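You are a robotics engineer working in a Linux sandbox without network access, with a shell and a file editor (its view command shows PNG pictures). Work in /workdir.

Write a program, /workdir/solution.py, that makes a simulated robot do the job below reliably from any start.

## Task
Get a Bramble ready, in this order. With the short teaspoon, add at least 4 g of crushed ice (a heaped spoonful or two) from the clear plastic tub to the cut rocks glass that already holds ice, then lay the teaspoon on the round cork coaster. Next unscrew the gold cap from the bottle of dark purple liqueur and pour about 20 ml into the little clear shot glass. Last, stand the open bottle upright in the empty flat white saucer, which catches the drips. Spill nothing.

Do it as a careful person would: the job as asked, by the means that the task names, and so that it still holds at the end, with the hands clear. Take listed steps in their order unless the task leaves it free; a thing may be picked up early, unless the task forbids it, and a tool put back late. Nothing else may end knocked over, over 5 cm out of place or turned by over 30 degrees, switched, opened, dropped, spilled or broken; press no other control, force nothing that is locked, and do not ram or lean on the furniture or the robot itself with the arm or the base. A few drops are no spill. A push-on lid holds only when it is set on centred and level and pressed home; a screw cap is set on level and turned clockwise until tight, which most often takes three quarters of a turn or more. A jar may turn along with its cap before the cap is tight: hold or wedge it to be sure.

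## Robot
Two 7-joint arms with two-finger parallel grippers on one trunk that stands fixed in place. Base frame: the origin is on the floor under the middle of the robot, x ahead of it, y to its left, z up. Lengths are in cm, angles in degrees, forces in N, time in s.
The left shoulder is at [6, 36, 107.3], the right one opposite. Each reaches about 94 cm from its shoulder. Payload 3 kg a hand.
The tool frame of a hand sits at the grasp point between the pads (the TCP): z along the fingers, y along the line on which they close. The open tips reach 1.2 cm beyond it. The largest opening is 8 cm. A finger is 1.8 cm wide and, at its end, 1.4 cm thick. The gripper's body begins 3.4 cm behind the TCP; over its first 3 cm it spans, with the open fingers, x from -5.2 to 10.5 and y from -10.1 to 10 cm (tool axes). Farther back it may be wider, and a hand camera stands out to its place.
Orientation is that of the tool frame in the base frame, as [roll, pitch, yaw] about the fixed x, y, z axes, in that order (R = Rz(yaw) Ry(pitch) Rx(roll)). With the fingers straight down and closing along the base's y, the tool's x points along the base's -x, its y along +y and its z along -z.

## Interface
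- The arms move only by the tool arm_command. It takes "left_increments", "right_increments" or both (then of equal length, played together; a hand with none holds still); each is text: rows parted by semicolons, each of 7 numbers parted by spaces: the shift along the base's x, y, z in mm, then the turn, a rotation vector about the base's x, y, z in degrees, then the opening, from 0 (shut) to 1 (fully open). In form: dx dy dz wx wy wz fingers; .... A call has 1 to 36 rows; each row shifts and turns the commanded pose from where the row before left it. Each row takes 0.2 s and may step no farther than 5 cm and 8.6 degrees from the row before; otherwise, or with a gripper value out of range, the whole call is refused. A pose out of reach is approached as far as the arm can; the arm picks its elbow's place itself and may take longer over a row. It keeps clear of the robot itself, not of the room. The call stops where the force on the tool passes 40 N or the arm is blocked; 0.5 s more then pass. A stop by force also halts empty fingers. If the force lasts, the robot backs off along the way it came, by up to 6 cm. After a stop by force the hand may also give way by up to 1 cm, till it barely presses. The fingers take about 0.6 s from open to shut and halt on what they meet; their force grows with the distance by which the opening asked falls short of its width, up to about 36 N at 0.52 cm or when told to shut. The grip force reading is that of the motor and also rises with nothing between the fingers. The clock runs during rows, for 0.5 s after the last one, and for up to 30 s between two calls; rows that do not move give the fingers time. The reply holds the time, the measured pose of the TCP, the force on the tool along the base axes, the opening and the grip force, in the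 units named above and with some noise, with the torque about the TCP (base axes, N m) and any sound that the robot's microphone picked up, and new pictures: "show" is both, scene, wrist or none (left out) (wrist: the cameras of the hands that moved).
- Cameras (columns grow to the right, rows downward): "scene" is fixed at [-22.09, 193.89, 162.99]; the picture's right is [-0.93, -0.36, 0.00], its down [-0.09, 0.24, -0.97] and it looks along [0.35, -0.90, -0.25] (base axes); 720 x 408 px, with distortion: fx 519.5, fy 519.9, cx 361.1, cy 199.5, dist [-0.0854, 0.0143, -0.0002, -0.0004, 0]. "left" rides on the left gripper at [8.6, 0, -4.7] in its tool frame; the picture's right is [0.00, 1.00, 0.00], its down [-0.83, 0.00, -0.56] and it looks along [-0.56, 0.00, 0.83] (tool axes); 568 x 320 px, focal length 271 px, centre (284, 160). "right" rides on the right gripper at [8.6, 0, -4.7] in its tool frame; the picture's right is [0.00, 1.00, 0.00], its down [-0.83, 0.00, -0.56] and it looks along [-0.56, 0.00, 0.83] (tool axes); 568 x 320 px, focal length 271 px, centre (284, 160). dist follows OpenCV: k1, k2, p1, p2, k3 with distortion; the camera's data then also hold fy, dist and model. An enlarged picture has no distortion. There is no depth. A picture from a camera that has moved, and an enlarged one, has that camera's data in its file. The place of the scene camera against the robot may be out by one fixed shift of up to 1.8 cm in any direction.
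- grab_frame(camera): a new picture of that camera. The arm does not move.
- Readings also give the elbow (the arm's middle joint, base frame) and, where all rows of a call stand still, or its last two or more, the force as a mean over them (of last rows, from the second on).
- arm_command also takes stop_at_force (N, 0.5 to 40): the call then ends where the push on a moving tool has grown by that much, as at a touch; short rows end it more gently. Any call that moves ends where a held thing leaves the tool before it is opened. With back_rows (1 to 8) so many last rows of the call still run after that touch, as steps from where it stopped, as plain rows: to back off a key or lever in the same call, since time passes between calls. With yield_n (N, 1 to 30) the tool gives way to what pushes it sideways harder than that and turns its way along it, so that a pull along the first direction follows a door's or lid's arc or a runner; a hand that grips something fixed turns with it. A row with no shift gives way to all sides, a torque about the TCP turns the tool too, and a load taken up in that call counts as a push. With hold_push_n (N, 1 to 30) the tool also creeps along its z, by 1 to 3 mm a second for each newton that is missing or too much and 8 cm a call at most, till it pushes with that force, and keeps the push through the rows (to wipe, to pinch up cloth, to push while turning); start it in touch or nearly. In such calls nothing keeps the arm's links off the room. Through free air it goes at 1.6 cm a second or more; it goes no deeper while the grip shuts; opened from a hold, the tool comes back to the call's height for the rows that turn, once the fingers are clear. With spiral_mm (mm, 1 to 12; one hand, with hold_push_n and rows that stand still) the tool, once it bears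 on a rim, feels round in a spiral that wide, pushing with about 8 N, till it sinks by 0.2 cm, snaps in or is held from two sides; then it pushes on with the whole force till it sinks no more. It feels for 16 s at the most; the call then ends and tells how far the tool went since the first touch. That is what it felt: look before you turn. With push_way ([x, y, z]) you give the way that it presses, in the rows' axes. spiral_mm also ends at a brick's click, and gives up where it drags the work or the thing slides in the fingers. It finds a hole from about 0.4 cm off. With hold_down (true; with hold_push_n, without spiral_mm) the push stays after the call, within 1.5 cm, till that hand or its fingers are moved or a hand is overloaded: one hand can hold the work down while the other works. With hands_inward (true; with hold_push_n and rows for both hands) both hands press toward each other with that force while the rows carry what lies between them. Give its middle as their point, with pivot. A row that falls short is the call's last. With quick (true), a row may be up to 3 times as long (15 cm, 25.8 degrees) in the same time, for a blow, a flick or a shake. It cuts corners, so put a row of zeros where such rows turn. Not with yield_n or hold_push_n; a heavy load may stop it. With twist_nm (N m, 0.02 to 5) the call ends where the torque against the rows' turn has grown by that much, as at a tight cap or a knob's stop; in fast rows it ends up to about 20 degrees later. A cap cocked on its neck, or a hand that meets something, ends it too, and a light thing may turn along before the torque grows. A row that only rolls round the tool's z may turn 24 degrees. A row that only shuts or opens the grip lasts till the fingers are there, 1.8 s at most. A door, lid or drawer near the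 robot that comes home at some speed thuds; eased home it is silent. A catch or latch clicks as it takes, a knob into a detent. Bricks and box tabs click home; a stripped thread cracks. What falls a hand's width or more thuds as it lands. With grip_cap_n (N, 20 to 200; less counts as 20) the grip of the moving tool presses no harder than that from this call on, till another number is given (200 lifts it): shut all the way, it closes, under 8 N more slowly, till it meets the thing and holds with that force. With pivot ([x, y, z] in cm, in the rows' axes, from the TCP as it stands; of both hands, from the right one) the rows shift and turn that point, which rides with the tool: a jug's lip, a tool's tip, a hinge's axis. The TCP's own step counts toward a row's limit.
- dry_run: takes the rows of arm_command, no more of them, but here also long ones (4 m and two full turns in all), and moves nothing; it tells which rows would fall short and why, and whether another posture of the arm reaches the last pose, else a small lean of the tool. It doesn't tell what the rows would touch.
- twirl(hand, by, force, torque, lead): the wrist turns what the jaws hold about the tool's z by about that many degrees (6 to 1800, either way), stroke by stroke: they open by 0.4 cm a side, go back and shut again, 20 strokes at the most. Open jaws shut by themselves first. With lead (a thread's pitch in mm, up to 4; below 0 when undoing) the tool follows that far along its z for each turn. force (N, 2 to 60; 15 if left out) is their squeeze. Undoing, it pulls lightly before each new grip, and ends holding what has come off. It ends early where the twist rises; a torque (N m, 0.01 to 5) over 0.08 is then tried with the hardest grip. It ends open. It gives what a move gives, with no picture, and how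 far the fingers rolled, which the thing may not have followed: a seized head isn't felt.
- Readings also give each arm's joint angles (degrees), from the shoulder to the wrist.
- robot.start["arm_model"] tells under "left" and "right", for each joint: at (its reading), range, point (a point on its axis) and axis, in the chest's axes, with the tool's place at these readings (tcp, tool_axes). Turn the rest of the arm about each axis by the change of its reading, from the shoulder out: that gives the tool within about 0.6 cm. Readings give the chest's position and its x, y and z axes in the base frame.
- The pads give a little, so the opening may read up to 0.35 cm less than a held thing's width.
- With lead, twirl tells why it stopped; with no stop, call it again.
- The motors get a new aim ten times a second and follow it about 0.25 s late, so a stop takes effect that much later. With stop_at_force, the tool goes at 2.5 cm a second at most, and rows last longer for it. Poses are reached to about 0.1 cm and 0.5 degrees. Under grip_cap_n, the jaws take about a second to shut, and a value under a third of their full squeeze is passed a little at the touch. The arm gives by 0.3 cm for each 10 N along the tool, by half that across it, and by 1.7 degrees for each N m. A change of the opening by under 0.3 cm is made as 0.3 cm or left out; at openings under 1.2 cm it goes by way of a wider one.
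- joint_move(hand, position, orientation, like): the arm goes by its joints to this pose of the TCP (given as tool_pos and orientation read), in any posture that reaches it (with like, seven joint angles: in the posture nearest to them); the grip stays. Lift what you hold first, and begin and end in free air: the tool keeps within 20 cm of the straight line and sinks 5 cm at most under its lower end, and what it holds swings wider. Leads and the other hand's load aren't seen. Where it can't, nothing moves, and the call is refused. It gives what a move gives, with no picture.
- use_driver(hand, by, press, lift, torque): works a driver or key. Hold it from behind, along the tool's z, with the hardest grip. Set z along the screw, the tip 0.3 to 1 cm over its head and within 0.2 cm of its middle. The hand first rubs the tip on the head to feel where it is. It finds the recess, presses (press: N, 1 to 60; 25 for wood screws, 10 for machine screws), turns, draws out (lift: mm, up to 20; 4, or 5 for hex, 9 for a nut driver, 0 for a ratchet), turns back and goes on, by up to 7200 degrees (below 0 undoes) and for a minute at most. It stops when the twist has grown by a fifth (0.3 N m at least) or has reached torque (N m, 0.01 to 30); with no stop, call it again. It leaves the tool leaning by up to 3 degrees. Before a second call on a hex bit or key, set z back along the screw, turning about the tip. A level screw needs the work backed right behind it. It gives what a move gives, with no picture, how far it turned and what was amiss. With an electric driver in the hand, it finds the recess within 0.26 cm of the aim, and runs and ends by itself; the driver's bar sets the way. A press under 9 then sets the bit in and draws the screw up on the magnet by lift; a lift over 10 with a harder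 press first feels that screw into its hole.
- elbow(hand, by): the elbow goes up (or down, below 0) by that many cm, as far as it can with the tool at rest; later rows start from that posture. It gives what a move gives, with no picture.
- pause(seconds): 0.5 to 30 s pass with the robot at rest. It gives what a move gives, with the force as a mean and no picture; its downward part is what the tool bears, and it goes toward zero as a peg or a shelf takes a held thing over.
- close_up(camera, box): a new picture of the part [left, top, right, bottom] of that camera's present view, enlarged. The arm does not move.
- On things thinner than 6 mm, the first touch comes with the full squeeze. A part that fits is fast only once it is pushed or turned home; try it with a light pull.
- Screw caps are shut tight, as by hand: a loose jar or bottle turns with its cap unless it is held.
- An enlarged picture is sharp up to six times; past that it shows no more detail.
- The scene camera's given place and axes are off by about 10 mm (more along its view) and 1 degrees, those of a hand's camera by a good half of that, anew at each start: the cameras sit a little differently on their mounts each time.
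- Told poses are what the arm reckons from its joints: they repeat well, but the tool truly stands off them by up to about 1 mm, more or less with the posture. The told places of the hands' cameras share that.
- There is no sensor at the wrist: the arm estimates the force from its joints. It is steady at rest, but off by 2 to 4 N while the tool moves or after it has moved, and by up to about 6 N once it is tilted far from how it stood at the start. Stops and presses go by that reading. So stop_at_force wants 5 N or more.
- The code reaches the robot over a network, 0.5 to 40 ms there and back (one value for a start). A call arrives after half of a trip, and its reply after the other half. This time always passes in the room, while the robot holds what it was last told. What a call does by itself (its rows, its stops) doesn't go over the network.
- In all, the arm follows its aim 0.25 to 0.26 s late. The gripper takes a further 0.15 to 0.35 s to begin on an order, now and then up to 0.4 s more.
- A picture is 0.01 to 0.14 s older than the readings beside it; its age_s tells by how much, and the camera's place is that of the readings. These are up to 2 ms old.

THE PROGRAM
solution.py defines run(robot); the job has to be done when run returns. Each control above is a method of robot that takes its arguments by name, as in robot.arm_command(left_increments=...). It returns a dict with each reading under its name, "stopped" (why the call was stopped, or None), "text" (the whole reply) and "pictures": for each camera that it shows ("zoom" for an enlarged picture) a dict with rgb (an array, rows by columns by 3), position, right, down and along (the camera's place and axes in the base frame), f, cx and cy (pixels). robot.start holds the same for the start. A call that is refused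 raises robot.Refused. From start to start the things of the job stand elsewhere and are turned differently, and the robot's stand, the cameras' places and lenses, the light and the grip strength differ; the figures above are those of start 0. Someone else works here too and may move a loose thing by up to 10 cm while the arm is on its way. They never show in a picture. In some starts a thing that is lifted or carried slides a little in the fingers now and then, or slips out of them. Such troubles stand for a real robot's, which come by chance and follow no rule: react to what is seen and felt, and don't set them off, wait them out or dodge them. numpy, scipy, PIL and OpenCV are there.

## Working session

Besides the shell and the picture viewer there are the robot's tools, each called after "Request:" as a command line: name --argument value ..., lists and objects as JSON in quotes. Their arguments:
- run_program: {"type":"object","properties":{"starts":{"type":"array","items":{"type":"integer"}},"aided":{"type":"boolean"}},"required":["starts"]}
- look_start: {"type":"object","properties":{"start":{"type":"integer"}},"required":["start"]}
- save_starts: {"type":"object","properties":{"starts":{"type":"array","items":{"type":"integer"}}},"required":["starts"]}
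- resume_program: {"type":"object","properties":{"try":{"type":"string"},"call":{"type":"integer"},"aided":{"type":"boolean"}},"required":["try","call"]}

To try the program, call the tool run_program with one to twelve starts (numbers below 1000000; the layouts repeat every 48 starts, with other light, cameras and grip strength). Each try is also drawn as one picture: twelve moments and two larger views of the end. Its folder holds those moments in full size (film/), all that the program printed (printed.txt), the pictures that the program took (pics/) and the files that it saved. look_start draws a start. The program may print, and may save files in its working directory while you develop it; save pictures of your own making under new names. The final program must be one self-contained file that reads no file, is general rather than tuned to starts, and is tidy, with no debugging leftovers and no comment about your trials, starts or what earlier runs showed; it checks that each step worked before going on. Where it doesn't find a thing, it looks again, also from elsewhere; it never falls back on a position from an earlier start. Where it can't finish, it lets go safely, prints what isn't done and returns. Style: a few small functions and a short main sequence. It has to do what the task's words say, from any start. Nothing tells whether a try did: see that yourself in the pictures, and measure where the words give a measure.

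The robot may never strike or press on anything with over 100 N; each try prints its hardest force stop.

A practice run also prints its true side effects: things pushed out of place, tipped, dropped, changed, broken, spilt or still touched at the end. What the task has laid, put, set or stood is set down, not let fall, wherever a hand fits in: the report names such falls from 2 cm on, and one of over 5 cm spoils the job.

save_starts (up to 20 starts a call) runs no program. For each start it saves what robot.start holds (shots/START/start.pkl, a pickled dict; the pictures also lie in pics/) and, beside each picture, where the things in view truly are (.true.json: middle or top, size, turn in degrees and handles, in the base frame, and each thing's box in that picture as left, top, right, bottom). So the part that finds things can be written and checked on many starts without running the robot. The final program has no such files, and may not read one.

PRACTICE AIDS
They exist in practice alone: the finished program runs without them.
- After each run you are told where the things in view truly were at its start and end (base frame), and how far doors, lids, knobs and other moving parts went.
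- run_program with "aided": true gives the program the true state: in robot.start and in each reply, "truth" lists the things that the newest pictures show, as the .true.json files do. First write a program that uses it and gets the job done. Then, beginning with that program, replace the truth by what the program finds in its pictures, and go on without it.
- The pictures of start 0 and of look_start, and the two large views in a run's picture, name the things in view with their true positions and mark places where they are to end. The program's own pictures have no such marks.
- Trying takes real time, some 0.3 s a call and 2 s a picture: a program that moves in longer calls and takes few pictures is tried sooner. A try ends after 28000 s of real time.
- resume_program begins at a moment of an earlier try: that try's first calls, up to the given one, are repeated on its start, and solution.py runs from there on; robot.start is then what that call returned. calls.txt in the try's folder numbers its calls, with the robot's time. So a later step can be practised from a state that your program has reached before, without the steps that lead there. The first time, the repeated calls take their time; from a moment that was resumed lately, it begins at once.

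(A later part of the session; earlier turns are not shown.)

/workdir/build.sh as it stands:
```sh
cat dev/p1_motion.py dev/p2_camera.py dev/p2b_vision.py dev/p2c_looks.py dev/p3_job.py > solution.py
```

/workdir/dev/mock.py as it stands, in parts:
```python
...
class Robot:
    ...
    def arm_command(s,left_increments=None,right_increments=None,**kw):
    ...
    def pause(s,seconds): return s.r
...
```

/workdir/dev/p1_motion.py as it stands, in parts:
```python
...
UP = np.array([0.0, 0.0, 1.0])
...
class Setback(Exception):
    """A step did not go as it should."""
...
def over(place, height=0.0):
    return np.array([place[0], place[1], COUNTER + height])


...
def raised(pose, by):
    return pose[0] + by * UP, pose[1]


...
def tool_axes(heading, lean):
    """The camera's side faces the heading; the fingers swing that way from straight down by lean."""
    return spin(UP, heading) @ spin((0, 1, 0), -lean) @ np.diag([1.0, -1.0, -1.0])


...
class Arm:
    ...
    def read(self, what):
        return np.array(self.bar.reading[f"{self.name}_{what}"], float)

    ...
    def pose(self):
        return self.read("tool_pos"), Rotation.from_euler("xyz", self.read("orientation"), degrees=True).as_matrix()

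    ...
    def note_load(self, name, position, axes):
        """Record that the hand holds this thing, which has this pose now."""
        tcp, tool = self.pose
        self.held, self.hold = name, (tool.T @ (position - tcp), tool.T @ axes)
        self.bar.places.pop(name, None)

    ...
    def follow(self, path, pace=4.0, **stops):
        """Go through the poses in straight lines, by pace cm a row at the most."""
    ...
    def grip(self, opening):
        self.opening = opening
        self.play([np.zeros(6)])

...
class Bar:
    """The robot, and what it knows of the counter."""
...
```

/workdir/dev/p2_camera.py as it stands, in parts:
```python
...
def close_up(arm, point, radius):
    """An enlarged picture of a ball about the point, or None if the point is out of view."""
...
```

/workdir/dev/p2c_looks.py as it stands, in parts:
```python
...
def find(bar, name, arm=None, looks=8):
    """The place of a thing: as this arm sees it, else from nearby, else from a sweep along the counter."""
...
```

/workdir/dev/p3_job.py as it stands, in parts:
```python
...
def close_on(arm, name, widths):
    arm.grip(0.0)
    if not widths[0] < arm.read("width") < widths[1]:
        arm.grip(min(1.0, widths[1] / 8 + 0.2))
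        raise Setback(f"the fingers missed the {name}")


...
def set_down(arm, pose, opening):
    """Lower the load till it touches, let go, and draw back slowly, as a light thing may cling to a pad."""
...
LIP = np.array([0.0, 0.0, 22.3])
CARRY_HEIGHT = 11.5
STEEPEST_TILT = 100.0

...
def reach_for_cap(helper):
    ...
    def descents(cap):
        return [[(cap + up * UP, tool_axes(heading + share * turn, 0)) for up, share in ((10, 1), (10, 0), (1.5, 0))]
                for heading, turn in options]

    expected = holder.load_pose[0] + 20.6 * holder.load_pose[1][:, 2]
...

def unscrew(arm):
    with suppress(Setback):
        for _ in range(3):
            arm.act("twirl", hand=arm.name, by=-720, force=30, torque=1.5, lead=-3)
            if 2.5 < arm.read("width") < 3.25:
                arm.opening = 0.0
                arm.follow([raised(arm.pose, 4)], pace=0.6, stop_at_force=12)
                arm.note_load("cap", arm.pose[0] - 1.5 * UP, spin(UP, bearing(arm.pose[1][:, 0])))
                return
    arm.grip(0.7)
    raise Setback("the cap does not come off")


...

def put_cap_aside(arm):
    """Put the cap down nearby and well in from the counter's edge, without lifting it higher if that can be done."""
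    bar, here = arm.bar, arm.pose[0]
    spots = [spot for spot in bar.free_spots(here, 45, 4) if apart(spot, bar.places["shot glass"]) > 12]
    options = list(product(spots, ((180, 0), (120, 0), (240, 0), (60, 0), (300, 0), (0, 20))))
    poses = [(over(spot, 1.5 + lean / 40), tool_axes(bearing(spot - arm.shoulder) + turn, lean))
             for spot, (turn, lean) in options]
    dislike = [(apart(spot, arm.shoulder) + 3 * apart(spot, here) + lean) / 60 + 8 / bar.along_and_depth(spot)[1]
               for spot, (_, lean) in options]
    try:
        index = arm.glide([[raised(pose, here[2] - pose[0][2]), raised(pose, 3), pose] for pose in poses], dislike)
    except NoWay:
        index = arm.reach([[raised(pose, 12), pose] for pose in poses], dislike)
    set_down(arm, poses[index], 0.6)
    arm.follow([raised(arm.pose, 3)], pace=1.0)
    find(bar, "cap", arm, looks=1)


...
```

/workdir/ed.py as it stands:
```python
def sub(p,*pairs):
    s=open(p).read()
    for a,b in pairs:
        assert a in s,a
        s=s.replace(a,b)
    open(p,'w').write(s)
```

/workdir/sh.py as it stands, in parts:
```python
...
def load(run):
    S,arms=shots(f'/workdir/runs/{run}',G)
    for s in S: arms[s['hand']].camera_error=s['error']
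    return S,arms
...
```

Request:
resume_program --try "047_start101" --call 291 --aided true

```text
start 101: the program ran to its end; ended at 647 s after 156 calls; force stops 1, the hardest at 40 N; side effects: liqueur is still touched; picture: runs/048_start101/film.png
truly, at the start (base frame, cm): teaspoon middle [48.9, 21.9, 90.7], turned 149.0 degrees; ice tub middle [67.0, 20.0, 94.3], turned 90.0 degrees; cut rocks glass middle [64.4, 2.1, 94.8], turned 146.0 degrees; spare coaster middle [58.6, 36.8, 90.3], turned -115.0 degrees; blackberry liqueur bottle middle [50.0, -17.7, 101.1], turned -164.0 degrees; shot glass middle [56.5, -7.9, 93.0], turned -162.0 degrees; lemon slice dish middle [54.8, -42.8, 90.9], turned -60.0 degrees; lid middle [50.0, -17.7, 111.6], turned -164.0 degrees
truly, at the end (base frame, cm): teaspoon middle [58.6, 37.5, 91.2], turned -80.0 degrees; ice tub middle [67.0, 20.0, 94.3], turned 90.0 degrees; cut rocks glass middle [64.4, 2.1, 94.8], turned 146.0 degrees; spare coaster middle [58.6, 36.8, 90.3], turned -115.0 degrees; blackberry liqueur bottle middle [50.1, 6.3, 101.9], turned 175.0 degrees; shot glass middle [56.5, -7.9, 93.0], turned -162.0 degrees; lemon slice dish middle [54.8, -42.8, 90.9], turned -60.0 degrees; lid middle [52.4, 28.1, 91.0], turned 88.0 degrees; berry bowl middle [80.5, 46.5, 92.4], turned 90.0 degrees; stemmed bell jigger middle [88.5, 32.3, 97.3], turned 90.0 degrees; bar mat middle [88.8, 13.0, 90.5], turned 90.0 degrees; copper measure middle [90.0, 40.5, 93.8], turned 90.0 degrees; ice scoop middle [92.3, 17.8, 93.3], turned -96.0 degrees; spirit measure middle [79.5, -22.5, 95.4], turned 90.0 degrees
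[51.95 27.31 91.23] 2.94 42.9
first True [52.2 28.2 92.8]
   cure regrip FREE [52.2 28.1 91. ] 0 423.5
0 91.25 dx 0.01 (2.96, 43.4) - [-0.  0.]
1 91.25 dx 0.27 (2.94, 43.7) - [-0.3 -0.1]
2 91.45 dx -0.21 (2.94, 44.6) - [0.1 0. ]
3 91.85 dx 0.27 (2.94, 43.9) - [-0.3 -0. ]
4 91.25 dx -0.11 (2.96, 44.4) - [ 0.2 -0. ]
5 91.25 dx -0.05 (2.96, 43.7) - [-0.  0.]
6 91.45 dx 0.20 (2.94, 44.1) - [-0.2  0. ]
7 91.85 dx -0.05 (2.94, 44.0) - [0.  0.2]
8 91.25 dx 0.03 (2.96, 43.8) - [-0. -0.]
9 91.25 dx -0.28 (2.96, 43.7) - [0.3 0. ]
10 91.45 dx 0.15 (2.94, 43.7) - [-0.3  0.1]
11 91.85 dx 0.02 (2.94, 44.0) - [ 0.1 -0. ]
12 91.25 dx -0.10 (2.96, 43.9) - [-0.1  0. ]
13 91.25 dx 0.17 (2.96, 43.8) - [-0.1  0.1]
14 91.45 dx -0.12 (2.94, 44.5) - [0.2 0. ]
15 91.85 dx -0.03 (2.94, 43.7) - [-0. -0.]
16 91.25 dx -0.22 (2.98, 44.1) - [ 0.3 -0. ]
17 91.25 dx -0.06 (2.96, 44.3) - [ 0.1 -0. ]
18 91.45 dx -0.18 (2.94, 44.0) - [ 0.1 -0.1]
19 91.85 dx -0.14 (2.94, 44.1) - [0.2 0.1]
20 91.25 dx 0.15 (2.98, 44.5) - [-0.2  0. ]
21 91.25 dx -0.13 (2.96, 44.2) - [ 0.1 -0. ]
22 91.45 dx -0.01 (2.96, 43.8) - [-0.  -0.1]
23 91.85 dx 0.29 (2.94, 43.9) - [-0.1 -0. ]
24 91.25 dx 0.28 (2.98, 44.4) - [-0.4  0. ]
25 91.25 dx 0.13 (2.96, 44.2) - [-0.1 -0. ]
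26 91.45 dx 0.02 (2.94, 44.0) - [-0.1 -0. ]
27 91.85 dx -0.13 (2.94, 44.0) - [ 0.1 -0.1]
28 91.25 dx -0.20 (2.98, 43.9) - [ 0.2 -0. ]
29 91.25 dx 0.28 (2.98, 44.2) - [-0.3 -0. ]
```

```bash
cd /workdir && cp -r dev dev_bak8 && python3 - <<'E'
from ed import sub
sub('dev/p3_job.py',
('''CARRY_HEIGHT = 11.5
''','''CAP_GRIP = 1.7
CARRY_HEIGHT = 11.5
'''),
('''        return [[(cap + up * UP, tool_axes(heading + share * turn, 0)) for up, share in ((10, 1), (10, 0), (1.5, 0))]
                for heading, turn in options]
''','''        return [[(cap + up * UP, tool_axes(heading + share * turn, 0))
                 for up, share in ((10, 1), (10, 0), (CAP_GRIP, 0))] for heading, turn in options]
'''),
('arm.pose[0] - 1.5 * UP, spin','arm.pose[0] - CAP_GRIP * UP, spin'),
('poses = [(over(spot, 1.5 + lean / 40), tool_axes','poses = [(over(spot, CAP_GRIP + lean / 40), tool_axes'),
('''    set_down(arm, poses[index], 0.6)
    arm.follow([raised(arm.pose, 3)], pace=1.0)
    find(bar, "cap", arm, looks=1)
''','''    release_cap(arm, poses[index])
    find(bar, "cap", arm, looks=1)
'''),
('''def put_cap_aside(arm):
''','''def release_cap(arm, pose):
    """Set the cap down, and shut the fingers just above it to feel whether it has clung to a pad."""
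    for _ in range(4):
        set_down(arm, pose, 0.6)
        arm.follow([raised(arm.pose, 1.4)], pace=0.3)
        arm.grip(0.0)
        if arm.read("width") < 1:
            arm.grip(0.6)
            arm.follow([raised(arm.pose, 1.5)], pace=1.0)
            return
        arm.note_load("cap", *arm.load_pose)
    raise Setback("the cap clings to the fingers")


def put_cap_aside(arm):
'''))
E
cat > dev/res3.py <<'E'


def run(robot):
    import pickle
    st=pickle.load(open('/workdir/shots/0/start.pkl','rb'))
    class R:
        start={**st}; Refused=robot.Refused
        def __getattr__(s,n):
            def call(**k):
                if n=='arm_command': k['show']='wrist'
                r=getattr(robot,n)(**k)
                if 'time' in r: print(n,r['time'],r['left_tool_pos'],r['left_width'],[(x['centre'],x.get('tilt')) for x in r.get('truth',[]) if x['name']=='lid'],(r.get('stopped') or '')[:60])
                return r
            return call
    bar=Bar(R()); bar.reading=robot.start; arm=bar.arms[0]; arm.opening=0.0
    arm.note_load('cap',arm.pose[0]-CAP_GRIP*UP,np.eye(3))
    release_cap(arm,(over(arm.pose[0],CAP_GRIP),arm.pose[1]))
E
bash build.sh; cat dev/res3.py >> solution.py; ls shots | head -3
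```

```text
0
1
10
```

Request:
resume_program --try "047_start101" --call 291 --aided true

```text
start 101: the program ran to its end; ended at 432 s after 8 calls; force stops 0; side effects: liqueur is still touched; picture: runs/049_start101/film.png
truly, at the start (base frame, cm): teaspoon middle [48.9, 21.9, 90.7], turned 149.0 degrees; ice tub middle [67.0, 20.0, 94.3], turned 90.0 degrees; cut rocks glass middle [64.4, 2.1, 94.8], turned 146.0 degrees; spare coaster middle [58.6, 36.8, 90.3], turned -115.0 degrees; blackberry liqueur bottle middle [50.0, -17.7, 101.1], turned -164.0 degrees; shot glass middle [56.5, -7.9, 93.0], turned -162.0 degrees; lemon slice dish middle [54.8, -42.8, 90.9], turned -60.0 degrees; lid middle [50.0, -17.7, 111.6], turned -164.0 degrees
truly, at the end (base frame, cm): teaspoon middle [58.6, 37.5, 91.2], turned -80.0 degrees; ice tub middle [67.0, 20.0, 94.3], turned 90.0 degrees; cut rocks glass middle [64.4, 2.1, 94.8], turned 146.0 degrees; spare coaster middle [58.6, 36.8, 90.3], turned -115.0 degrees; blackberry liqueur bottle middle [50.1, 6.3, 101.9], turned 175.0 degrees; shot glass middle [56.5, -7.9, 93.0], turned -162.0 degrees; lemon slice dish middle [54.8, -42.8, 90.9], turned -60.0 degrees; lid middle [52.2, 28.1, 91.0], turned 91.0 degrees; berry bowl middle [80.5, 46.5, 92.4], turned 90.0 degrees; stemmed bell jigger middle [88.5, 32.3, 97.3], turned 90.0 degrees; bar mat middle [88.8, 13.0, 90.5], turned 90.0 degrees; copper measure middle [90.0, 40.5, 93.8], turned 90.0 degrees; ice scoop middle [92.3, 17.8, 93.3], turned -96.0 degrees; spirit measure middle [79.5, -22.5, 95.4], turned 90.0 degrees
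truly, parts that move: right glass cupboard door turns from 0 (shut) to 108 (open) degrees: 0 at the start, 0 to 0 on the way, 0 at the end
arm_command 418.6 [52.0, 27.31, 93.25] 2.94 [([52.0, 27.3, 93.1], 1)] 
arm_command 423.0 [52.0, 27.3, 91.21] 2.94 [([52.0, 27.3, 91.1], 1)] stopped in row 19 (left hand): the force on the tool changed
arm_command 424.1 [52.0, 27.3, 91.21] 4.83 [([52.2, 28.2, 91.0], 0)] 
arm_command 427.0 [51.99, 27.26, 93.11] 4.83 [([52.2, 28.1, 91.0], 0)] 
arm_command 428.6 [52.03, 27.29, 94.41] 4.83 [([52.2, 28.1, 91.0], 0)] 
arm_command 429.9 [52.04, 27.28, 94.39] 0.0 [([52.2, 28.1, 91.0], 0)] 
arm_command 431.2 [52.06, 27.28, 94.38] 4.77 [([52.2, 28.1, 91.0], 0)] 
arm_command 432.1 [52.02, 27.34, 95.86] 4.77 [([52.2, 28.1, 91.0], 0)]
```

Request:
resume_program --try "047_start102" --call 284 --aided true

```text
start 102: the program crashed; ended at 463 s after 24 calls; force stops 0; side effects: liqueur is still touched; liqueur/cap is still touched; picture: runs/050_start102/film.png
truly, at the start (base frame, cm): teaspoon middle [49.7, 23.7, 90.7], turned 117.0 degrees; ice tub middle [67.0, 30.0, 94.3], turned 90.0 degrees; cut rocks glass middle [65.2, 7.8, 94.8], turned -54.0 degrees; spare coaster middle [58.7, 49.2, 90.3], turned -10.0 degrees; blackberry liqueur bottle middle [69.4, -28.1, 101.1], turned 163.0 degrees; shot glass middle [54.0, 4.5, 93.0], turned 100.0 degrees; lemon slice dish middle [59.3, -10.2, 90.9], turned 106.0 degrees; lid middle [69.4, -28.1, 111.6], turned 163.0 degrees
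truly, at the end (base frame, cm): ice tub middle [67.0, 30.0, 94.3], turned 90.0 degrees; cut rocks glass middle [65.2, 7.8, 94.8], turned -54.0 degrees; spare coaster middle [59.0, 49.4, 90.3], turned -10.0 degrees; blackberry liqueur bottle middle [49.4, 25.6, 101.9], turned -176.0 degrees; shot glass middle [54.0, 4.5, 93.0], turned 100.0 degrees; lemon slice dish middle [59.3, -10.2, 90.9], turned 106.0 degrees; lid middle [69.1, 52.9, 94.3], turned 110.0 degrees; blackberry middle [78.1, 57.9, 92.4], turned -141.0 degrees; blackberry middle [80.5, 53.7, 92.4], turned -30.0 degrees; blackberry middle [80.5, 56.5, 92.4], turned 150.0 degrees; berry bowl middle [80.5, 56.5, 92.4], turned 90.0 degrees; blackberry middle [82.9, 55.1, 92.5], turned 39.0 degrees; copper measure middle [90.0, 50.5, 93.8], turned 90.0 degrees; stemmed bell jigger middle [88.5, 42.3, 97.3], turned 90.0 degrees; bar mat middle [89.0, 68.3, 90.5], turned 90.0 degrees; tongs middle [97.6, 65.1, 92.5], turned 94.0 degrees
truly, parts that move: top bar drawer unit drawer slides from 0 (shut) to 475 (open) mm: 0 at the start, 0 to 0 on the way, 0 at the end; right glass cupboard door turns from 0 (shut) to 108 (open) degrees: 0 at the start, 0 to 0 on the way, 0 at the end
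.18, 52.84, 93.2] 2.99 [([69.1, 52.8, 93.0], 1)] 
arm_command 417.4 [69.22, 52.87, 91.25] 2.99 [([69.1, 52.9, 91.1], 1)] stopped in row 19 (left hand): the force on the tool changed
arm_command 418.6 [69.23, 52.87, 91.25] 4.79 [([68.9, 53.7, 91.2], 4)] 
arm_command 421.5 [69.19, 52.87, 93.0] 4.79 [([68.9, 53.7, 92.9], 4)] 
arm_command 423.0 [69.15, 52.85, 94.42] 4.79 [([68.8, 53.7, 94.4], 4)] 
arm_command 424.6 [69.15, 52.85, 94.4] 3.01 [([69.1, 52.8, 94.3], 3)] 
arm_command 425.8 [69.2, 52.85, 93.29] 3.01 [([69.1, 52.9, 93.2], 3)] 
arm_command 430.2 [69.26, 52.9, 91.25] 2.99 [([69.2, 52.9, 91.1], 2)] stopped in row 19 (left hand): the force on the tool changed
arm_command 431.3 [69.26, 52.89, 91.25] 4.79 [([69.0, 53.7, 91.2], 5)] 
arm_command 434.2 [69.25, 52.9, 93.04] 4.79 [([68.9, 53.7, 93.0], 5)] 
arm_command 435.7 [69.29, 52.92, 94.47] 4.79 [([69.0, 53.7, 94.4], 5)] 
arm_command 437.4 [69.24, 52.89, 94.43] 3.01 [([69.1, 52.9, 94.3], 3)] 
arm_command 438.4 [69.23, 52.77, 93.22] 3.01 [([69.1, 52.8, 93.1], 3)] 
arm_command 443.0 [69.29, 52.8, 91.25] 2.99 [([69.2, 52.8, 91.1], 3)] stopped in row 19 (left hand): the force on the tool changed
arm_command 444.1 [69.3, 52.8, 91.25] 4.79 [([69.0, 53.6, 91.2], 5)] 
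arm_command 447.0 [69.25, 52.81, 92.99] 4.79 [([68.9, 53.6, 93.0], 5)] 
arm_command 448.5 [69.25, 52.8, 94.41] 4.79 [([68.9, 53.6, 94.4], 5)] 
arm_command 450.2 [69.27, 52.82, 94.39] 3.01 [([69.2, 52.8, 94.3], 3)] 
arm_command 451.2 [69.13, 52.9, 93.28] 2.99 [([69.0, 52.9, 93.2], 3)] 
arm_command 455.6 [69.19, 52.89, 91.25] 2.99 [([69.1, 52.9, 91.1], 2)] stopped in row 19 (left hand): the force on the tool changed
arm_command 456.6 [69.19, 52.89, 91.25] 4.79 [([68.9, 53.7, 91.2], 5)] 
arm_command 459.5 [69.15, 52.88, 93.01] 4.79 [([68.8, 53.7, 93.0], 5)] 
arm_command 461.0 [69.19, 52.9, 94.41] 4.79 [([68.9, 53.7, 94.4], 5)] 
arm_command 462.6 [69.16, 52.88, 94.44] 2.99 [([69.1, 52.9, 94.3], 3)] 
Traceback (most recent call last):
  File "solution.py", line 1550, in run
    release_cap(arm,(over(arm.pose[0],CAP_GRIP),arm.pose[1]))
    ~~~~~~~~~~~^^^^^^^^^^^^^^^^^^^^^^^^^^^^^^^^^^^^^^^^^^^^^^
  File "solution.py", line 1332, in release_cap
    raise Setback("the cap clings to the fingers")
<run_path>.Setback: the cap clings to the fingers
```

```bash
cd /workdir && cat > exp_head.py <<'E'
import numpy as np
from scipy.spatial.transform import Rotation as R
S={}
def cmd(robot,rows,show=None,**k):
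    if show: k['show']=show
    r=robot.arm_command(left_increments=';'.join(' '.join('%.3f'%v for v in row) for row in rows),**k); S['r']=r
    t=[x for x in r.get('truth',[]) if x['name']=='lid']
    if t and show: S['cap']=np.array(t[0]['centre']); S['tilt']=t[0].get('tilt')
    return r
def pos(): return np.array(S['r']['left_tool_pos'])
def axes(): return R.from_euler('xyz',S['r']['left_orientation'],degrees=True).as_matrix()
def goto(robot,p,o,n=2,show=None,**k):
    d=(np.array(p)-pos())*10/n; return cmd(robot,[(*d,0,0,0,o)]*n,show,**k)
def clings(robot,o=0.6):
    p=pos(); goto(robot,(p[0],p[1],93.2),o,2,'wrist'); return S['cap'][2]>91.7
E
cp exp_head.py solution.py; cat >> solution.py <<'E'
def run(robot):
    S['r']=robot.start; A=axes(); X,Y=A[:,0]*(1,1,0),A[:,1]*(1,1,0); p=pos()
    goto(robot,(p[0],p[1],91.25),0,10); cmd(robot,[(0,0,0,0,0,0,0.6)]); c=clings(robot); print('first',c,S['cap'])
    robot.close_up(camera='left',box=[230,200,430,319])
    for name in ('regrip','wide','shake','twist','hop','pitch','pitch back'):
        goto(robot,(p[0],p[1],91.3),0.6)
        if name=='regrip':
            cmd(robot,[(0,0,0,0,0,0,0.36)]); cmd(robot,[(0,0,0,0,0,0,0.6)])
        if name=='wide': cmd(robot,[(0,0,0,0,0,0,1)]); cmd(robot,[(0,0,0,0,0,0,0.6)])
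        if name=='shake': cmd(robot,[(*(s*25*Y+(0,0,1)),0,0,0,0.6) for s in (1,-1)*3],quick=True)
        if name=='twist': cmd(robot,[(0,0,0,0,0,s*20,0.6) for s in (1,-1,-1,1)],quick=True)
        if name=='hop': cmd(robot,[(0,0,s*10,0,0,0,0.6) for s in (1,-1)*3],quick=True)
        if name.startswith('pitch'):
            s=1 if name=='pitch' else -1; n=5 if s>0 else 2
            cmd(robot,[(0,0,2,*(s*7*Y),0.6)]*n); print(S['r']['left_orientation'])
            r=cmd(robot,[(0,0,-1,0,0,0,0.6)]*12,'wrist',stop_at_force=6); print(pos(),r['stopped'],S['cap'],S['tilt'])
            cmd(robot,[(*(3*Y),0,0,0,0.6)]*2+[(0,0,4,*(-s*7*Y),0.6)]*n)
        c=clings(robot); print('   cure',name,'still clings' if c else 'FREE',S['cap'],S['tilt'],S['r']['time'])
        if not c: return
E
```

```text
(no output)
```

Request:
resume_program --try "047_start102" --call 284 --aided true

```text
start 102: the program ran to its end; ended at 425 s after 12 calls; force stops 0; side effects: liqueur is still touched; picture: runs/051_start102/film.png
truly, at the start (base frame, cm): teaspoon middle [49.7, 23.7, 90.7], turned 117.0 degrees; ice tub middle [67.0, 30.0, 94.3], turned 90.0 degrees; cut rocks glass middle [65.2, 7.8, 94.8], turned -54.0 degrees; spare coaster middle [58.7, 49.2, 90.3], turned -10.0 degrees; blackberry liqueur bottle middle [69.4, -28.1, 101.1], turned 163.0 degrees; shot glass middle [54.0, 4.5, 93.0], turned 100.0 degrees; lemon slice dish middle [59.3, -10.2, 90.9], turned 106.0 degrees; lid middle [69.4, -28.1, 111.6], turned 163.0 degrees
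truly, at the end (base frame, cm): ice tub middle [67.0, 30.0, 94.3], turned 90.0 degrees; cut rocks glass middle [65.2, 7.8, 94.8], turned -54.0 degrees; spare coaster middle [59.0, 49.4, 90.3], turned -10.0 degrees; blackberry liqueur bottle middle [49.4, 25.6, 101.9], turned -176.0 degrees; shot glass middle [54.0, 4.5, 93.0], turned 100.0 degrees; lemon slice dish middle [59.3, -10.2, 90.9], turned 106.0 degrees; lid middle [69.0, 53.7, 91.0], turned 114.0 degrees; berry bowl middle [80.5, 56.5, 92.4], turned 90.0 degrees; copper measure middle [90.0, 50.5, 93.8], turned 90.0 degrees; stemmed bell jigger middle [88.5, 42.3, 97.3], turned 90.0 degrees; bar mat middle [89.0, 68.3, 90.5], turned 90.0 degrees; tongs middle [97.6, 65.1, 92.5], turned 94.0 degrees; ice scoop middle [92.3, 27.9, 93.3], turned -96.0 degrees; bar mat middle [88.8, 23.0, 90.5], turned 90.0 degrees
first True [68.8 53.7 93.1]
   cure regrip still clings [69.  53.7 93. ] 1 420.8
   cure wide FREE [69.  53.7 91. ] 0 424.9
```

```bash
cd /workdir && ls runs/051_start102/pics; python3 - <<'E'
import cv2,numpy as np,glob
fs=sorted(glob.glob('runs/051_start102/pics/*.png'))[-4:]
out=[]
for f in fs:
    im=cv2.imread(f); im=cv2.resize(im,(800,int(800*im.shape[0]/im.shape[1])))[:450]; im=np.pad(im,((0,450-len(im)),(0,0),(0,0))); cv2.putText(im,f[5:],(5,20),0,.6,(0,0,255),2); out.append(im)
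cv2.imwrite('v/a.png',np.vstack([np.hstack(out[i:i+2]) for i in range(0,len(out),2)]))
E
```

```text
325_left.json
325_left.png
326_zoom.json
326_zoom.png
330_left.json
330_left.png
334_left.json
334_left.png
```

View /workdir/v/a.png

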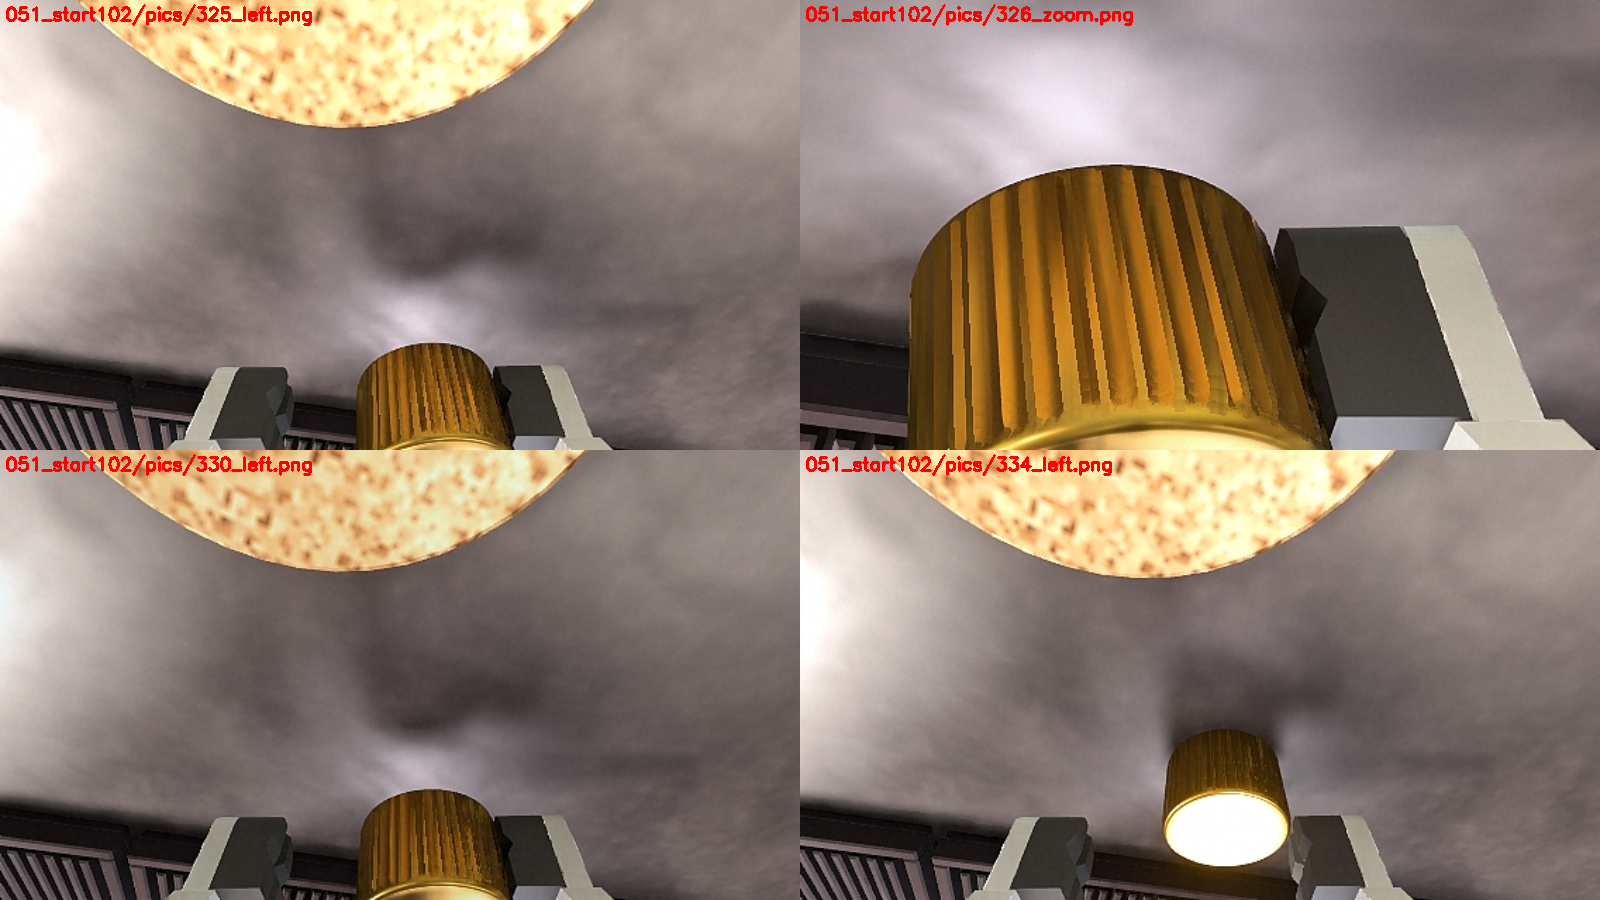

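```bash
cd /workdir && cp exp_head.py solution.py; cat >> solution.py <<'E'
def run(robot):
    import os
    k=len([f for f in os.listdir('/workdir/runs') if int(f[:3])>51])
    k=int(open('/workdir/v/k').read()) if False else k
    S['r']=robot.start; A=axes(); X,Y=A[:,0]*(1,1,0),A[:,1]*(1,1,0); p=pos()
    goto(robot,(p[0],p[1],91.25),0,10); print('variant',k)
    def st(tag): cmd(robot,[(0,0,0,0,0,0,o)],'wrist'); print(tag,np.round([(S['cap']-pos())@X,(S['cap']-pos())@Y],1),S['cap'][2],S['tilt'],S['r']['time'])
    k=k%4
    if k==0: o=1; cmd(robot,[(0,0,0,0,0,0,o)]); st('wide')
    if k==1:
        o=0.6; cmd(robot,[(0,0,0,0,0,0,o)]); st('open'); cmd(robot,[(0,0,0,0,0,s*20,o) for s in (1,-1,-1,1)]); st('twist')
    if k==2:
        o=0.6; cmd(robot,[(0,0,0,0,0,0,o)]); st('open')
        for _ in range(3): robot.pause(seconds=2); st('wait')
        cmd(robot,[(*(3*Y),0,0,0,o)]*2); st('aside')
    if k==3:
        o=0.45; cmd(robot,[(0,0,0,0,0,0,o)]); st('open'); robot.pause(seconds=2); o=0.8; cmd(robot,[(0,0,0,0,0,0,o)]); st('wider')
    print('clings',clings(robot,o),S['cap'])
E
ls runs | tail -3
```

```text
049_start101
050_start102
051_start102
```

Request:
resume_program --try "047_start102" --call 284 --aided true

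```text
start 102: the program ran to its end; ended at 419 s after 6 calls; force stops 0; side effects: liqueur is still touched; liqueur/cap is still touched; picture: runs/052_start102/film.png
truly, at the start (base frame, cm): teaspoon middle [49.7, 23.7, 90.7], turned 117.0 degrees; ice tub middle [67.0, 30.0, 94.3], turned 90.0 degrees; cut rocks glass middle [65.2, 7.8, 94.8], turned -54.0 degrees; spare coaster middle [58.7, 49.2, 90.3], turned -10.0 degrees; blackberry liqueur bottle middle [69.4, -28.1, 101.1], turned 163.0 degrees; shot glass middle [54.0, 4.5, 93.0], turned 100.0 degrees; lemon slice dish middle [59.3, -10.2, 90.9], turned 106.0 degrees; lid middle [69.4, -28.1, 111.6], turned 163.0 degrees
truly, at the end (base frame, cm): ice tub middle [67.0, 30.0, 94.3], turned 90.0 degrees; cut rocks glass middle [65.2, 7.8, 94.8], turned -54.0 degrees; spare coaster middle [59.0, 49.4, 90.3], turned -10.0 degrees; blackberry liqueur bottle middle [49.4, 25.6, 101.9], turned -176.0 degrees; shot glass middle [54.0, 4.5, 93.0], turned 100.0 degrees; lemon slice dish middle [59.3, -10.2, 90.9], turned 106.0 degrees; lid middle [68.9, 53.7, 93.1], turned 109.0 degrees; berry bowl middle [80.5, 56.5, 92.4], turned 90.0 degrees; copper measure middle [90.0, 50.5, 93.8], turned 90.0 degrees; stemmed bell jigger middle [88.5, 42.3, 97.3], turned 90.0 degrees; bar mat middle [89.0, 68.3, 90.5], turned 90.0 degrees; tongs middle [97.6, 65.1, 92.5], turned 94.0 degrees; ice scoop middle [92.3, 27.9, 93.3], turned -96.0 degrees; bar mat middle [88.8, 23.0, 90.5], turned 90.0 degrees
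variant 1
open [0.1 0.9] 91.2 4 416.3
twist [0.1 0.9] 91.2 4 418.4
clings True [68.8 53.7 93.1]
```

Request:
resume_program --try "047_start102" --call 284 --aided true

```text
start 102: the program ran to its end; ended at 429 s after 12 calls; force stops 0; side effects: liqueur is still touched; liqueur/cap is still touched; picture: runs/053_start102/film.png
truly, at the start (base frame, cm): teaspoon middle [49.7, 23.7, 90.7], turned 117.0 degrees; ice tub middle [67.0, 30.0, 94.3], turned 90.0 degrees; cut rocks glass middle [65.2, 7.8, 94.8], turned -54.0 degrees; spare coaster middle [58.7, 49.2, 90.3], turned -10.0 degrees; blackberry liqueur bottle middle [69.4, -28.1, 101.1], turned 163.0 degrees; shot glass middle [54.0, 4.5, 93.0], turned 100.0 degrees; lemon slice dish middle [59.3, -10.2, 90.9], turned 106.0 degrees; lid middle [69.4, -28.1, 111.6], turned 163.0 degrees
truly, at the end (base frame, cm): ice tub middle [67.0, 30.0, 94.3], turned 90.0 degrees; cut rocks glass middle [65.2, 7.8, 94.8], turned -54.0 degrees; spare coaster middle [59.0, 49.4, 90.3], turned -10.0 degrees; blackberry liqueur bottle middle [49.4, 25.6, 101.9], turned -176.0 degrees; shot glass middle [54.0, 4.5, 93.0], turned 100.0 degrees; lemon slice dish middle [59.3, -10.2, 90.9], turned 106.0 degrees; lid middle [68.7, 54.3, 93.1], turned 109.0 degrees; berry bowl middle [80.5, 56.5, 92.4], turned 90.0 degrees; copper measure middle [90.0, 50.5, 93.8], turned 90.0 degrees; stemmed bell jigger middle [88.5, 42.3, 97.3], turned 90.0 degrees; bar mat middle [89.0, 68.3, 90.5], turned 90.0 degrees; tongs middle [97.6, 65.1, 92.5], turned 94.0 degrees; ice scoop middle [92.3, 27.9, 93.3], turned -96.0 degrees; bar mat middle [88.8, 23.0, 90.5], turned 90.0 degrees
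variant 2
open [0.1 0.9] 91.2 4 416.3
wait [0.1 0.9] 91.2 4 419.6
wait [0.1 0.9] 91.2 4 422.8
wait [0.1 0.9] 91.2 4 426.1
aside [0.1 0.9] 91.2 4 427.7
clings True [68.7 54.3 93.1]
```

Request:
resume_program --try "047_start102" --call 284 --aided true

```text
start 102: the program ran to its end; ended at 422 s after 7 calls; force stops 0; side effects: liqueur is still touched; liqueur/cap is still touched; picture: runs/054_start102/film.png
truly, at the start (base frame, cm): teaspoon middle [49.7, 23.7, 90.7], turned 117.0 degrees; ice tub middle [67.0, 30.0, 94.3], turned 90.0 degrees; cut rocks glass middle [65.2, 7.8, 94.8], turned -54.0 degrees; spare coaster middle [58.7, 49.2, 90.3], turned -10.0 degrees; blackberry liqueur bottle middle [69.4, -28.1, 101.1], turned 163.0 degrees; shot glass middle [54.0, 4.5, 93.0], turned 100.0 degrees; lemon slice dish middle [59.3, -10.2, 90.9], turned 106.0 degrees; lid middle [69.4, -28.1, 111.6], turned 163.0 degrees
truly, at the end (base frame, cm): ice tub middle [67.0, 30.0, 94.3], turned 90.0 degrees; cut rocks glass middle [65.2, 7.8, 94.8], turned -54.0 degrees; spare coaster middle [59.0, 49.4, 90.3], turned -10.0 degrees; blackberry liqueur bottle middle [49.4, 25.6, 101.9], turned -176.0 degrees; shot glass middle [54.0, 4.5, 93.0], turned 100.0 degrees; lemon slice dish middle [59.3, -10.2, 90.9], turned 106.0 degrees; lid middle [68.6, 54.5, 93.1], turned 109.0 degrees; berry bowl middle [80.5, 56.5, 92.4], turned 90.0 degrees; copper measure middle [90.0, 50.5, 93.8], turned 90.0 degrees; stemmed bell jigger middle [88.5, 42.3, 97.3], turned 90.0 degrees; bar mat middle [89.0, 68.3, 90.5], turned 90.0 degrees; tongs middle [97.6, 65.1, 92.5], turned 94.0 degrees; ice scoop middle [92.3, 27.9, 93.3],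 turned -96.0 degrees; bar mat middle [88.8, 23.0, 90.5], turned 90.0 degrees
variant 3
open [0.1 0.3] 91.2 4 416.3
wider [0.1 1.6] 91.2 4 420.7
clings True [68.6 54.5 93.1]
```

Request:
resume_program --try "047_start102" --call 284 --aided true

```text
start 102: the program ran to its end; ended at 418 s after 4 calls; force stops 0; side effects: liqueur is still touched; liqueur/cap is still touched; picture: runs/055_start102/film.png
truly, at the start (base frame, cm): teaspoon middle [49.7, 23.7, 90.7], turned 117.0 degrees; ice tub middle [67.0, 30.0, 94.3], turned 90.0 degrees; cut rocks glass middle [65.2, 7.8, 94.8], turned -54.0 degrees; spare coaster middle [58.7, 49.2, 90.3], turned -10.0 degrees; blackberry liqueur bottle middle [69.4, -28.1, 101.1], turned 163.0 degrees; shot glass middle [54.0, 4.5, 93.0], turned 100.0 degrees; lemon slice dish middle [59.3, -10.2, 90.9], turned 106.0 degrees; lid middle [69.4, -28.1, 111.6], turned 163.0 degrees
truly, at the end (base frame, cm): ice tub middle [67.0, 30.0, 94.3], turned 90.0 degrees; cut rocks glass middle [65.2, 7.8, 94.8], turned -54.0 degrees; spare coaster middle [59.0, 49.4, 90.3], turned -10.0 degrees; blackberry liqueur bottle middle [49.4, 25.6, 101.9], turned -176.0 degrees; shot glass middle [54.0, 4.5, 93.0], turned 100.0 degrees; lemon slice dish middle [59.3, -10.2, 90.9], turned 106.0 degrees; lid middle [68.4, 55.2, 93.1], turned 109.0 degrees; berry bowl middle [80.5, 56.5, 92.4], turned 90.0 degrees; copper measure middle [90.0, 50.5, 93.8], turned 90.0 degrees; stemmed bell jigger middle [88.5, 42.3, 97.3], turned 90.0 degrees; bar mat middle [89.0, 68.3, 90.5], turned 90.0 degrees; tongs middle [97.6, 65.1, 92.5], turned 94.0 degrees; ice scoop middle [92.3, 27.9, 93.3], turned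 -96.0 degrees; bar mat middle [88.8, 23.0, 90.5], turned 90.0 degrees
variant 4
wide [0.1 2.5] 91.2 4 416.7
clings True [68.4 55.2 93.1]
```

```bash
cd /workdir && cp exp_head.py solution.py; cat >> solution.py <<'E'
def run(robot):
    S['r']=robot.start; A=axes(); X,Y=A[:,0]*(1,1,0),A[:,1]*(1,1,0); p=pos(); o=0.6
    def st(tag): cmd(robot,[(0,0,0,0,0,0,o)],'wrist'); print(tag,pos(),np.round([(S['cap']-pos())@X,(S['cap']-pos())@Y],1),S['cap'][2],S['tilt'],S['r']['time'])
    if p[2]<100:
        goto(robot,(p[0],p[1],91.25),0,10); cmd(robot,[(0,0,0,0,0,0,o)]); st('open')
        cmd(robot,[(0,0,2.5,*(6*Y),o)]*5); print(S['r']['left_orientation'],axes()[:,0]); st('pitched')
        r=cmd(robot,[(0,0,-1.2,0,0,0,o)]*14,stop_at_force=5); st('down')
        cmd(robot,[(*(3*Y),0,0,0,o)]*2); st('aside')
        cmd(robot,[(0,0,2.5,*(-6*Y),o)]*5)
    else:
        o=0; print(robot.start['left_width'],robot.start['left_grip_force'])
        o=0.6; cmd(robot,[(0,0,0,0,0,0,o)]); st('open on neck')
        o=0; cmd(robot,[(0,0,0,0,0,0,o)]); st('shut'); print(S['r']['left_width'])
        r=cmd(robot,[(0,0,5.7,0,0,0,o)]*7,stop_at_force=12); print(r['stopped']); st('lifted')
        t=(69.2,52.85) if abs(p[1]-25.6)<3 else (52,27.3)
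        goto(robot,(*t,pos()[2]),0,20); goto(robot,(*t,93),0,15)
        cmd(robot,[(0,0,-1.2,0,0,0,o)]*18,stop_at_force=5); o=0.6; cmd(robot,[(0,0,0,0,0,0,o)]); st('open')
    print('clings',clings(robot,o),S['cap'],S['tilt'])
E
```

```text
(no output)
```

Request:
resume_program --try "047_start102" --call 284 --aided true

```text
start 102: the program ran to its end; ended at 425 s after 11 calls; force stops 0; side effects: liqueur is still touched; liqueur/cap is still touched; picture: runs/056_start102/film.png
truly, at the start (base frame, cm): teaspoon middle [49.7, 23.7, 90.7], turned 117.0 degrees; ice tub middle [67.0, 30.0, 94.3], turned 90.0 degrees; cut rocks glass middle [65.2, 7.8, 94.8], turned -54.0 degrees; spare coaster middle [58.7, 49.2, 90.3], turned -10.0 degrees; blackberry liqueur bottle middle [69.4, -28.1, 101.1], turned 163.0 degrees; shot glass middle [54.0, 4.5, 93.0], turned 100.0 degrees; lemon slice dish middle [59.3, -10.2, 90.9], turned 106.0 degrees; lid middle [69.4, -28.1, 111.6], turned 163.0 degrees
truly, at the end (base frame, cm): ice tub middle [67.0, 30.0, 94.3], turned 90.0 degrees; cut rocks glass middle [65.2, 7.8, 94.8], turned -54.0 degrees; spare coaster middle [59.0, 49.4, 90.3], turned -10.0 degrees; blackberry liqueur bottle middle [49.4, 25.6, 101.9], turned -176.0 degrees; shot glass middle [54.0, 4.5, 93.0], turned 100.0 degrees; lemon slice dish middle [59.3, -10.2, 90.9], turned 106.0 degrees; lid middle [68.7, 54.3, 93.0], turned 109.0 degrees; berry bowl middle [80.5, 56.5, 92.4], turned 89.0 degrees; copper measure middle [90.0, 50.5, 93.8], turned 90.0 degrees; stemmed bell jigger middle [88.5, 42.3, 97.3], turned 90.0 degrees; bar mat middle [89.0, 68.3, 90.5], turned 90.0 degrees; tongs middle [97.6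, 65.1, 92.5], turned 94.0 degrees; ice scoop middle [92.3, 27.9, 93.3], turned -96.0 degrees; bar mat middle [88.8, 23.0, 90.5], turned 90.0 degrees
open [69.19 52.83 91.27] [0.1 0.9] 91.2 4 416.3
[-179.6, -29.8, -165.1] [-0.83858778 -0.22313095  0.49697396]
pitched [69.22 52.87 92.55] [0.1 0.9] 92.5 30 418.6
down [69.26 52.87 92.54] [0.1 0.9] 92.5 30 420.6
aside [69.07 53.45 92.56] [0.1 0.9] 92.5 30 422.2
clings True [68.7 54.3 93. ] 1
```

Request:
resume_program --try "047_start102" --call 281 --aided true

```text
start 102: the program ran to its end; ended at 423 s after 12 calls; force stops 0; side effects: liqueur is still touched; picture: runs/057_start102/film.png
truly, at the start (base frame, cm): teaspoon middle [49.7, 23.7, 90.7], turned 117.0 degrees; ice tub middle [67.0, 30.0, 94.3], turned 90.0 degrees; cut rocks glass middle [65.2, 7.8, 94.8], turned -54.0 degrees; spare coaster middle [58.7, 49.2, 90.3], turned -10.0 degrees; blackberry liqueur bottle middle [69.4, -28.1, 101.1], turned 163.0 degrees; shot glass middle [54.0, 4.5, 93.0], turned 100.0 degrees; lemon slice dish middle [59.3, -10.2, 90.9], turned 106.0 degrees; lid middle [69.4, -28.1, 111.6], turned 163.0 degrees
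truly, at the end (base frame, cm): teaspoon middle [58.7, 50.0, 91.2], turned -60.0 degrees; ice tub middle [67.0, 30.0, 94.3], turned 90.0 degrees; cut rocks glass middle [65.2, 7.8, 94.8], turned -54.0 degrees; spare coaster middle [59.0, 49.4, 90.3], turned -10.0 degrees; blackberry liqueur bottle middle [49.4, 25.6, 101.9], turned -176.0 degrees; shot glass middle [54.0, 4.5, 93.0], turned 100.0 degrees; lemon slice dish middle [59.3, -10.2, 90.9], turned 106.0 degrees; lid middle [69.2, 52.8, 91.0], turned -175.0 degrees; berry bowl middle [80.5, 56.5, 92.4], turned 90.0 degrees; blackberry middle [82.9, 55.1, 92.5], turned 39.0 degrees; copper measure middle [90.0, 50.5, 93.8], turned 90.0 degrees; stemmed bell jigger middle [88.5, 42.3, 97.3], turned 90.0 degrees; bar mat middle [89.0, 68.3, 90.5], turned 90.0 degrees; tongs middle [97.6, 65.1, 92.5], turned 94.0 degrees; ice scoop middle [92.3, 27.9, 93.3], turned -96.0 degrees; bar mat middle [88.8, 23.0, 90.5], turned 90.0 degrees
truly, parts that move: top bar drawer unit drawer slides from 0 (shut) to 475 (open) mm: 0 at the start, 0 to 0 on the way, 0 at the end
3.01 26.4
open on neck [ 49.38  25.59 113.43] [-0. -0.] 112.7 0 403.3
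shut [ 49.4   25.6  113.42] [0. 0.] 112.7 0 405.7
2.98
None
lifted [ 49.42  25.65 117.39] [0. 0.] 116.7 0 408.5
open [69.23 52.88 91.68] [0.1 0. ] 91.0 0 421.9
clings False [69.2 52.8 91. ] 0
```

```bash
cd /workdir && python3 - <<'E'
from ed import sub
sub('dev/p3_job.py',
('''        return [[(cap + up * UP, tool_axes(heading + share * turn, 0))
                 for up, share in ((10, 1), (10, 0), (CAP_GRIP, 0))] for heading, turn in options]
''','''        return [[(cap + up * UP, tool_axes(heading + share * turn, 0)) for up, share in ((10, 1), (10, 0), (1.5, 0))]
                for heading, turn in options]
'''),
('''def unscrew(arm):
    with suppress(Setback):
''','''def unscrew(arm):
    """Twirl the cap off its thread. That may hook it on a pad, so let it go on the neck and take it afresh."""
    loose_height = arm.pose[0][2] + 0.5
    with suppress(Setback):
'''),
('''                arm.opening = 0.0
                arm.follow([raised(arm.pose, 4)], pace=0.6, stop_at_force=12)
''','''                arm.grip(0.6)
                arm.follow([raised(arm.pose, loose_height - arm.pose[0][2])], pace=0.5)
                close_on(arm, "cap", (2.5, 3.25))
                arm.follow([raised(arm.pose, 4)], pace=0.6, stop_at_force=12)
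'''))
E
cat > dev/res3.py <<'E'


def run(robot):
    import pickle
    st=pickle.load(open('/workdir/shots/0/start.pkl','rb'))
    class R:
        start={**st}; Refused=robot.Refused
        def __getattr__(s,n):
            def call(**k):
                if n=='arm_command': k['show']='wrist'
                r=getattr(robot,n)(**k)
                if 'time' in r: print(n[:5],r['time'],r['left_tool_pos'],r['left_width'],*[(x['centre'],x.get('tilt')) for x in r.get('truth',[]) if x['name']=='lid'],(r.get('stopped') or '')[:20])
                return r
            return call
    bar=Bar(R()); bar.reading=robot.start; arm=bar.arms[0]; arm.opening=0.7
    p=arm.pose[0]; print(p)
    unscrew(arm)
    t=(52,27.3) if abs(p[1]-6.3)<2 else (66,38.3)
    arm.follow([(over(t,arm.pose[0][2]-90),arm.pose[1]),(over(t,5),arm.pose[1])],pace=1.7)
    release_cap(arm,(over(t,CAP_GRIP),arm.pose[1]))
E
bash build.sh; cat dev/res3.py >> solution.py; grep -n -B2 -A2 twirl runs/044_start75/calls.txt
```

```text
240-240 300.4 s arm_command
241-241 304.6 s arm_command
242:242 328.4 s twirl
243-243 330.6 s arm_command
244-244 331.3 s dry_run
```

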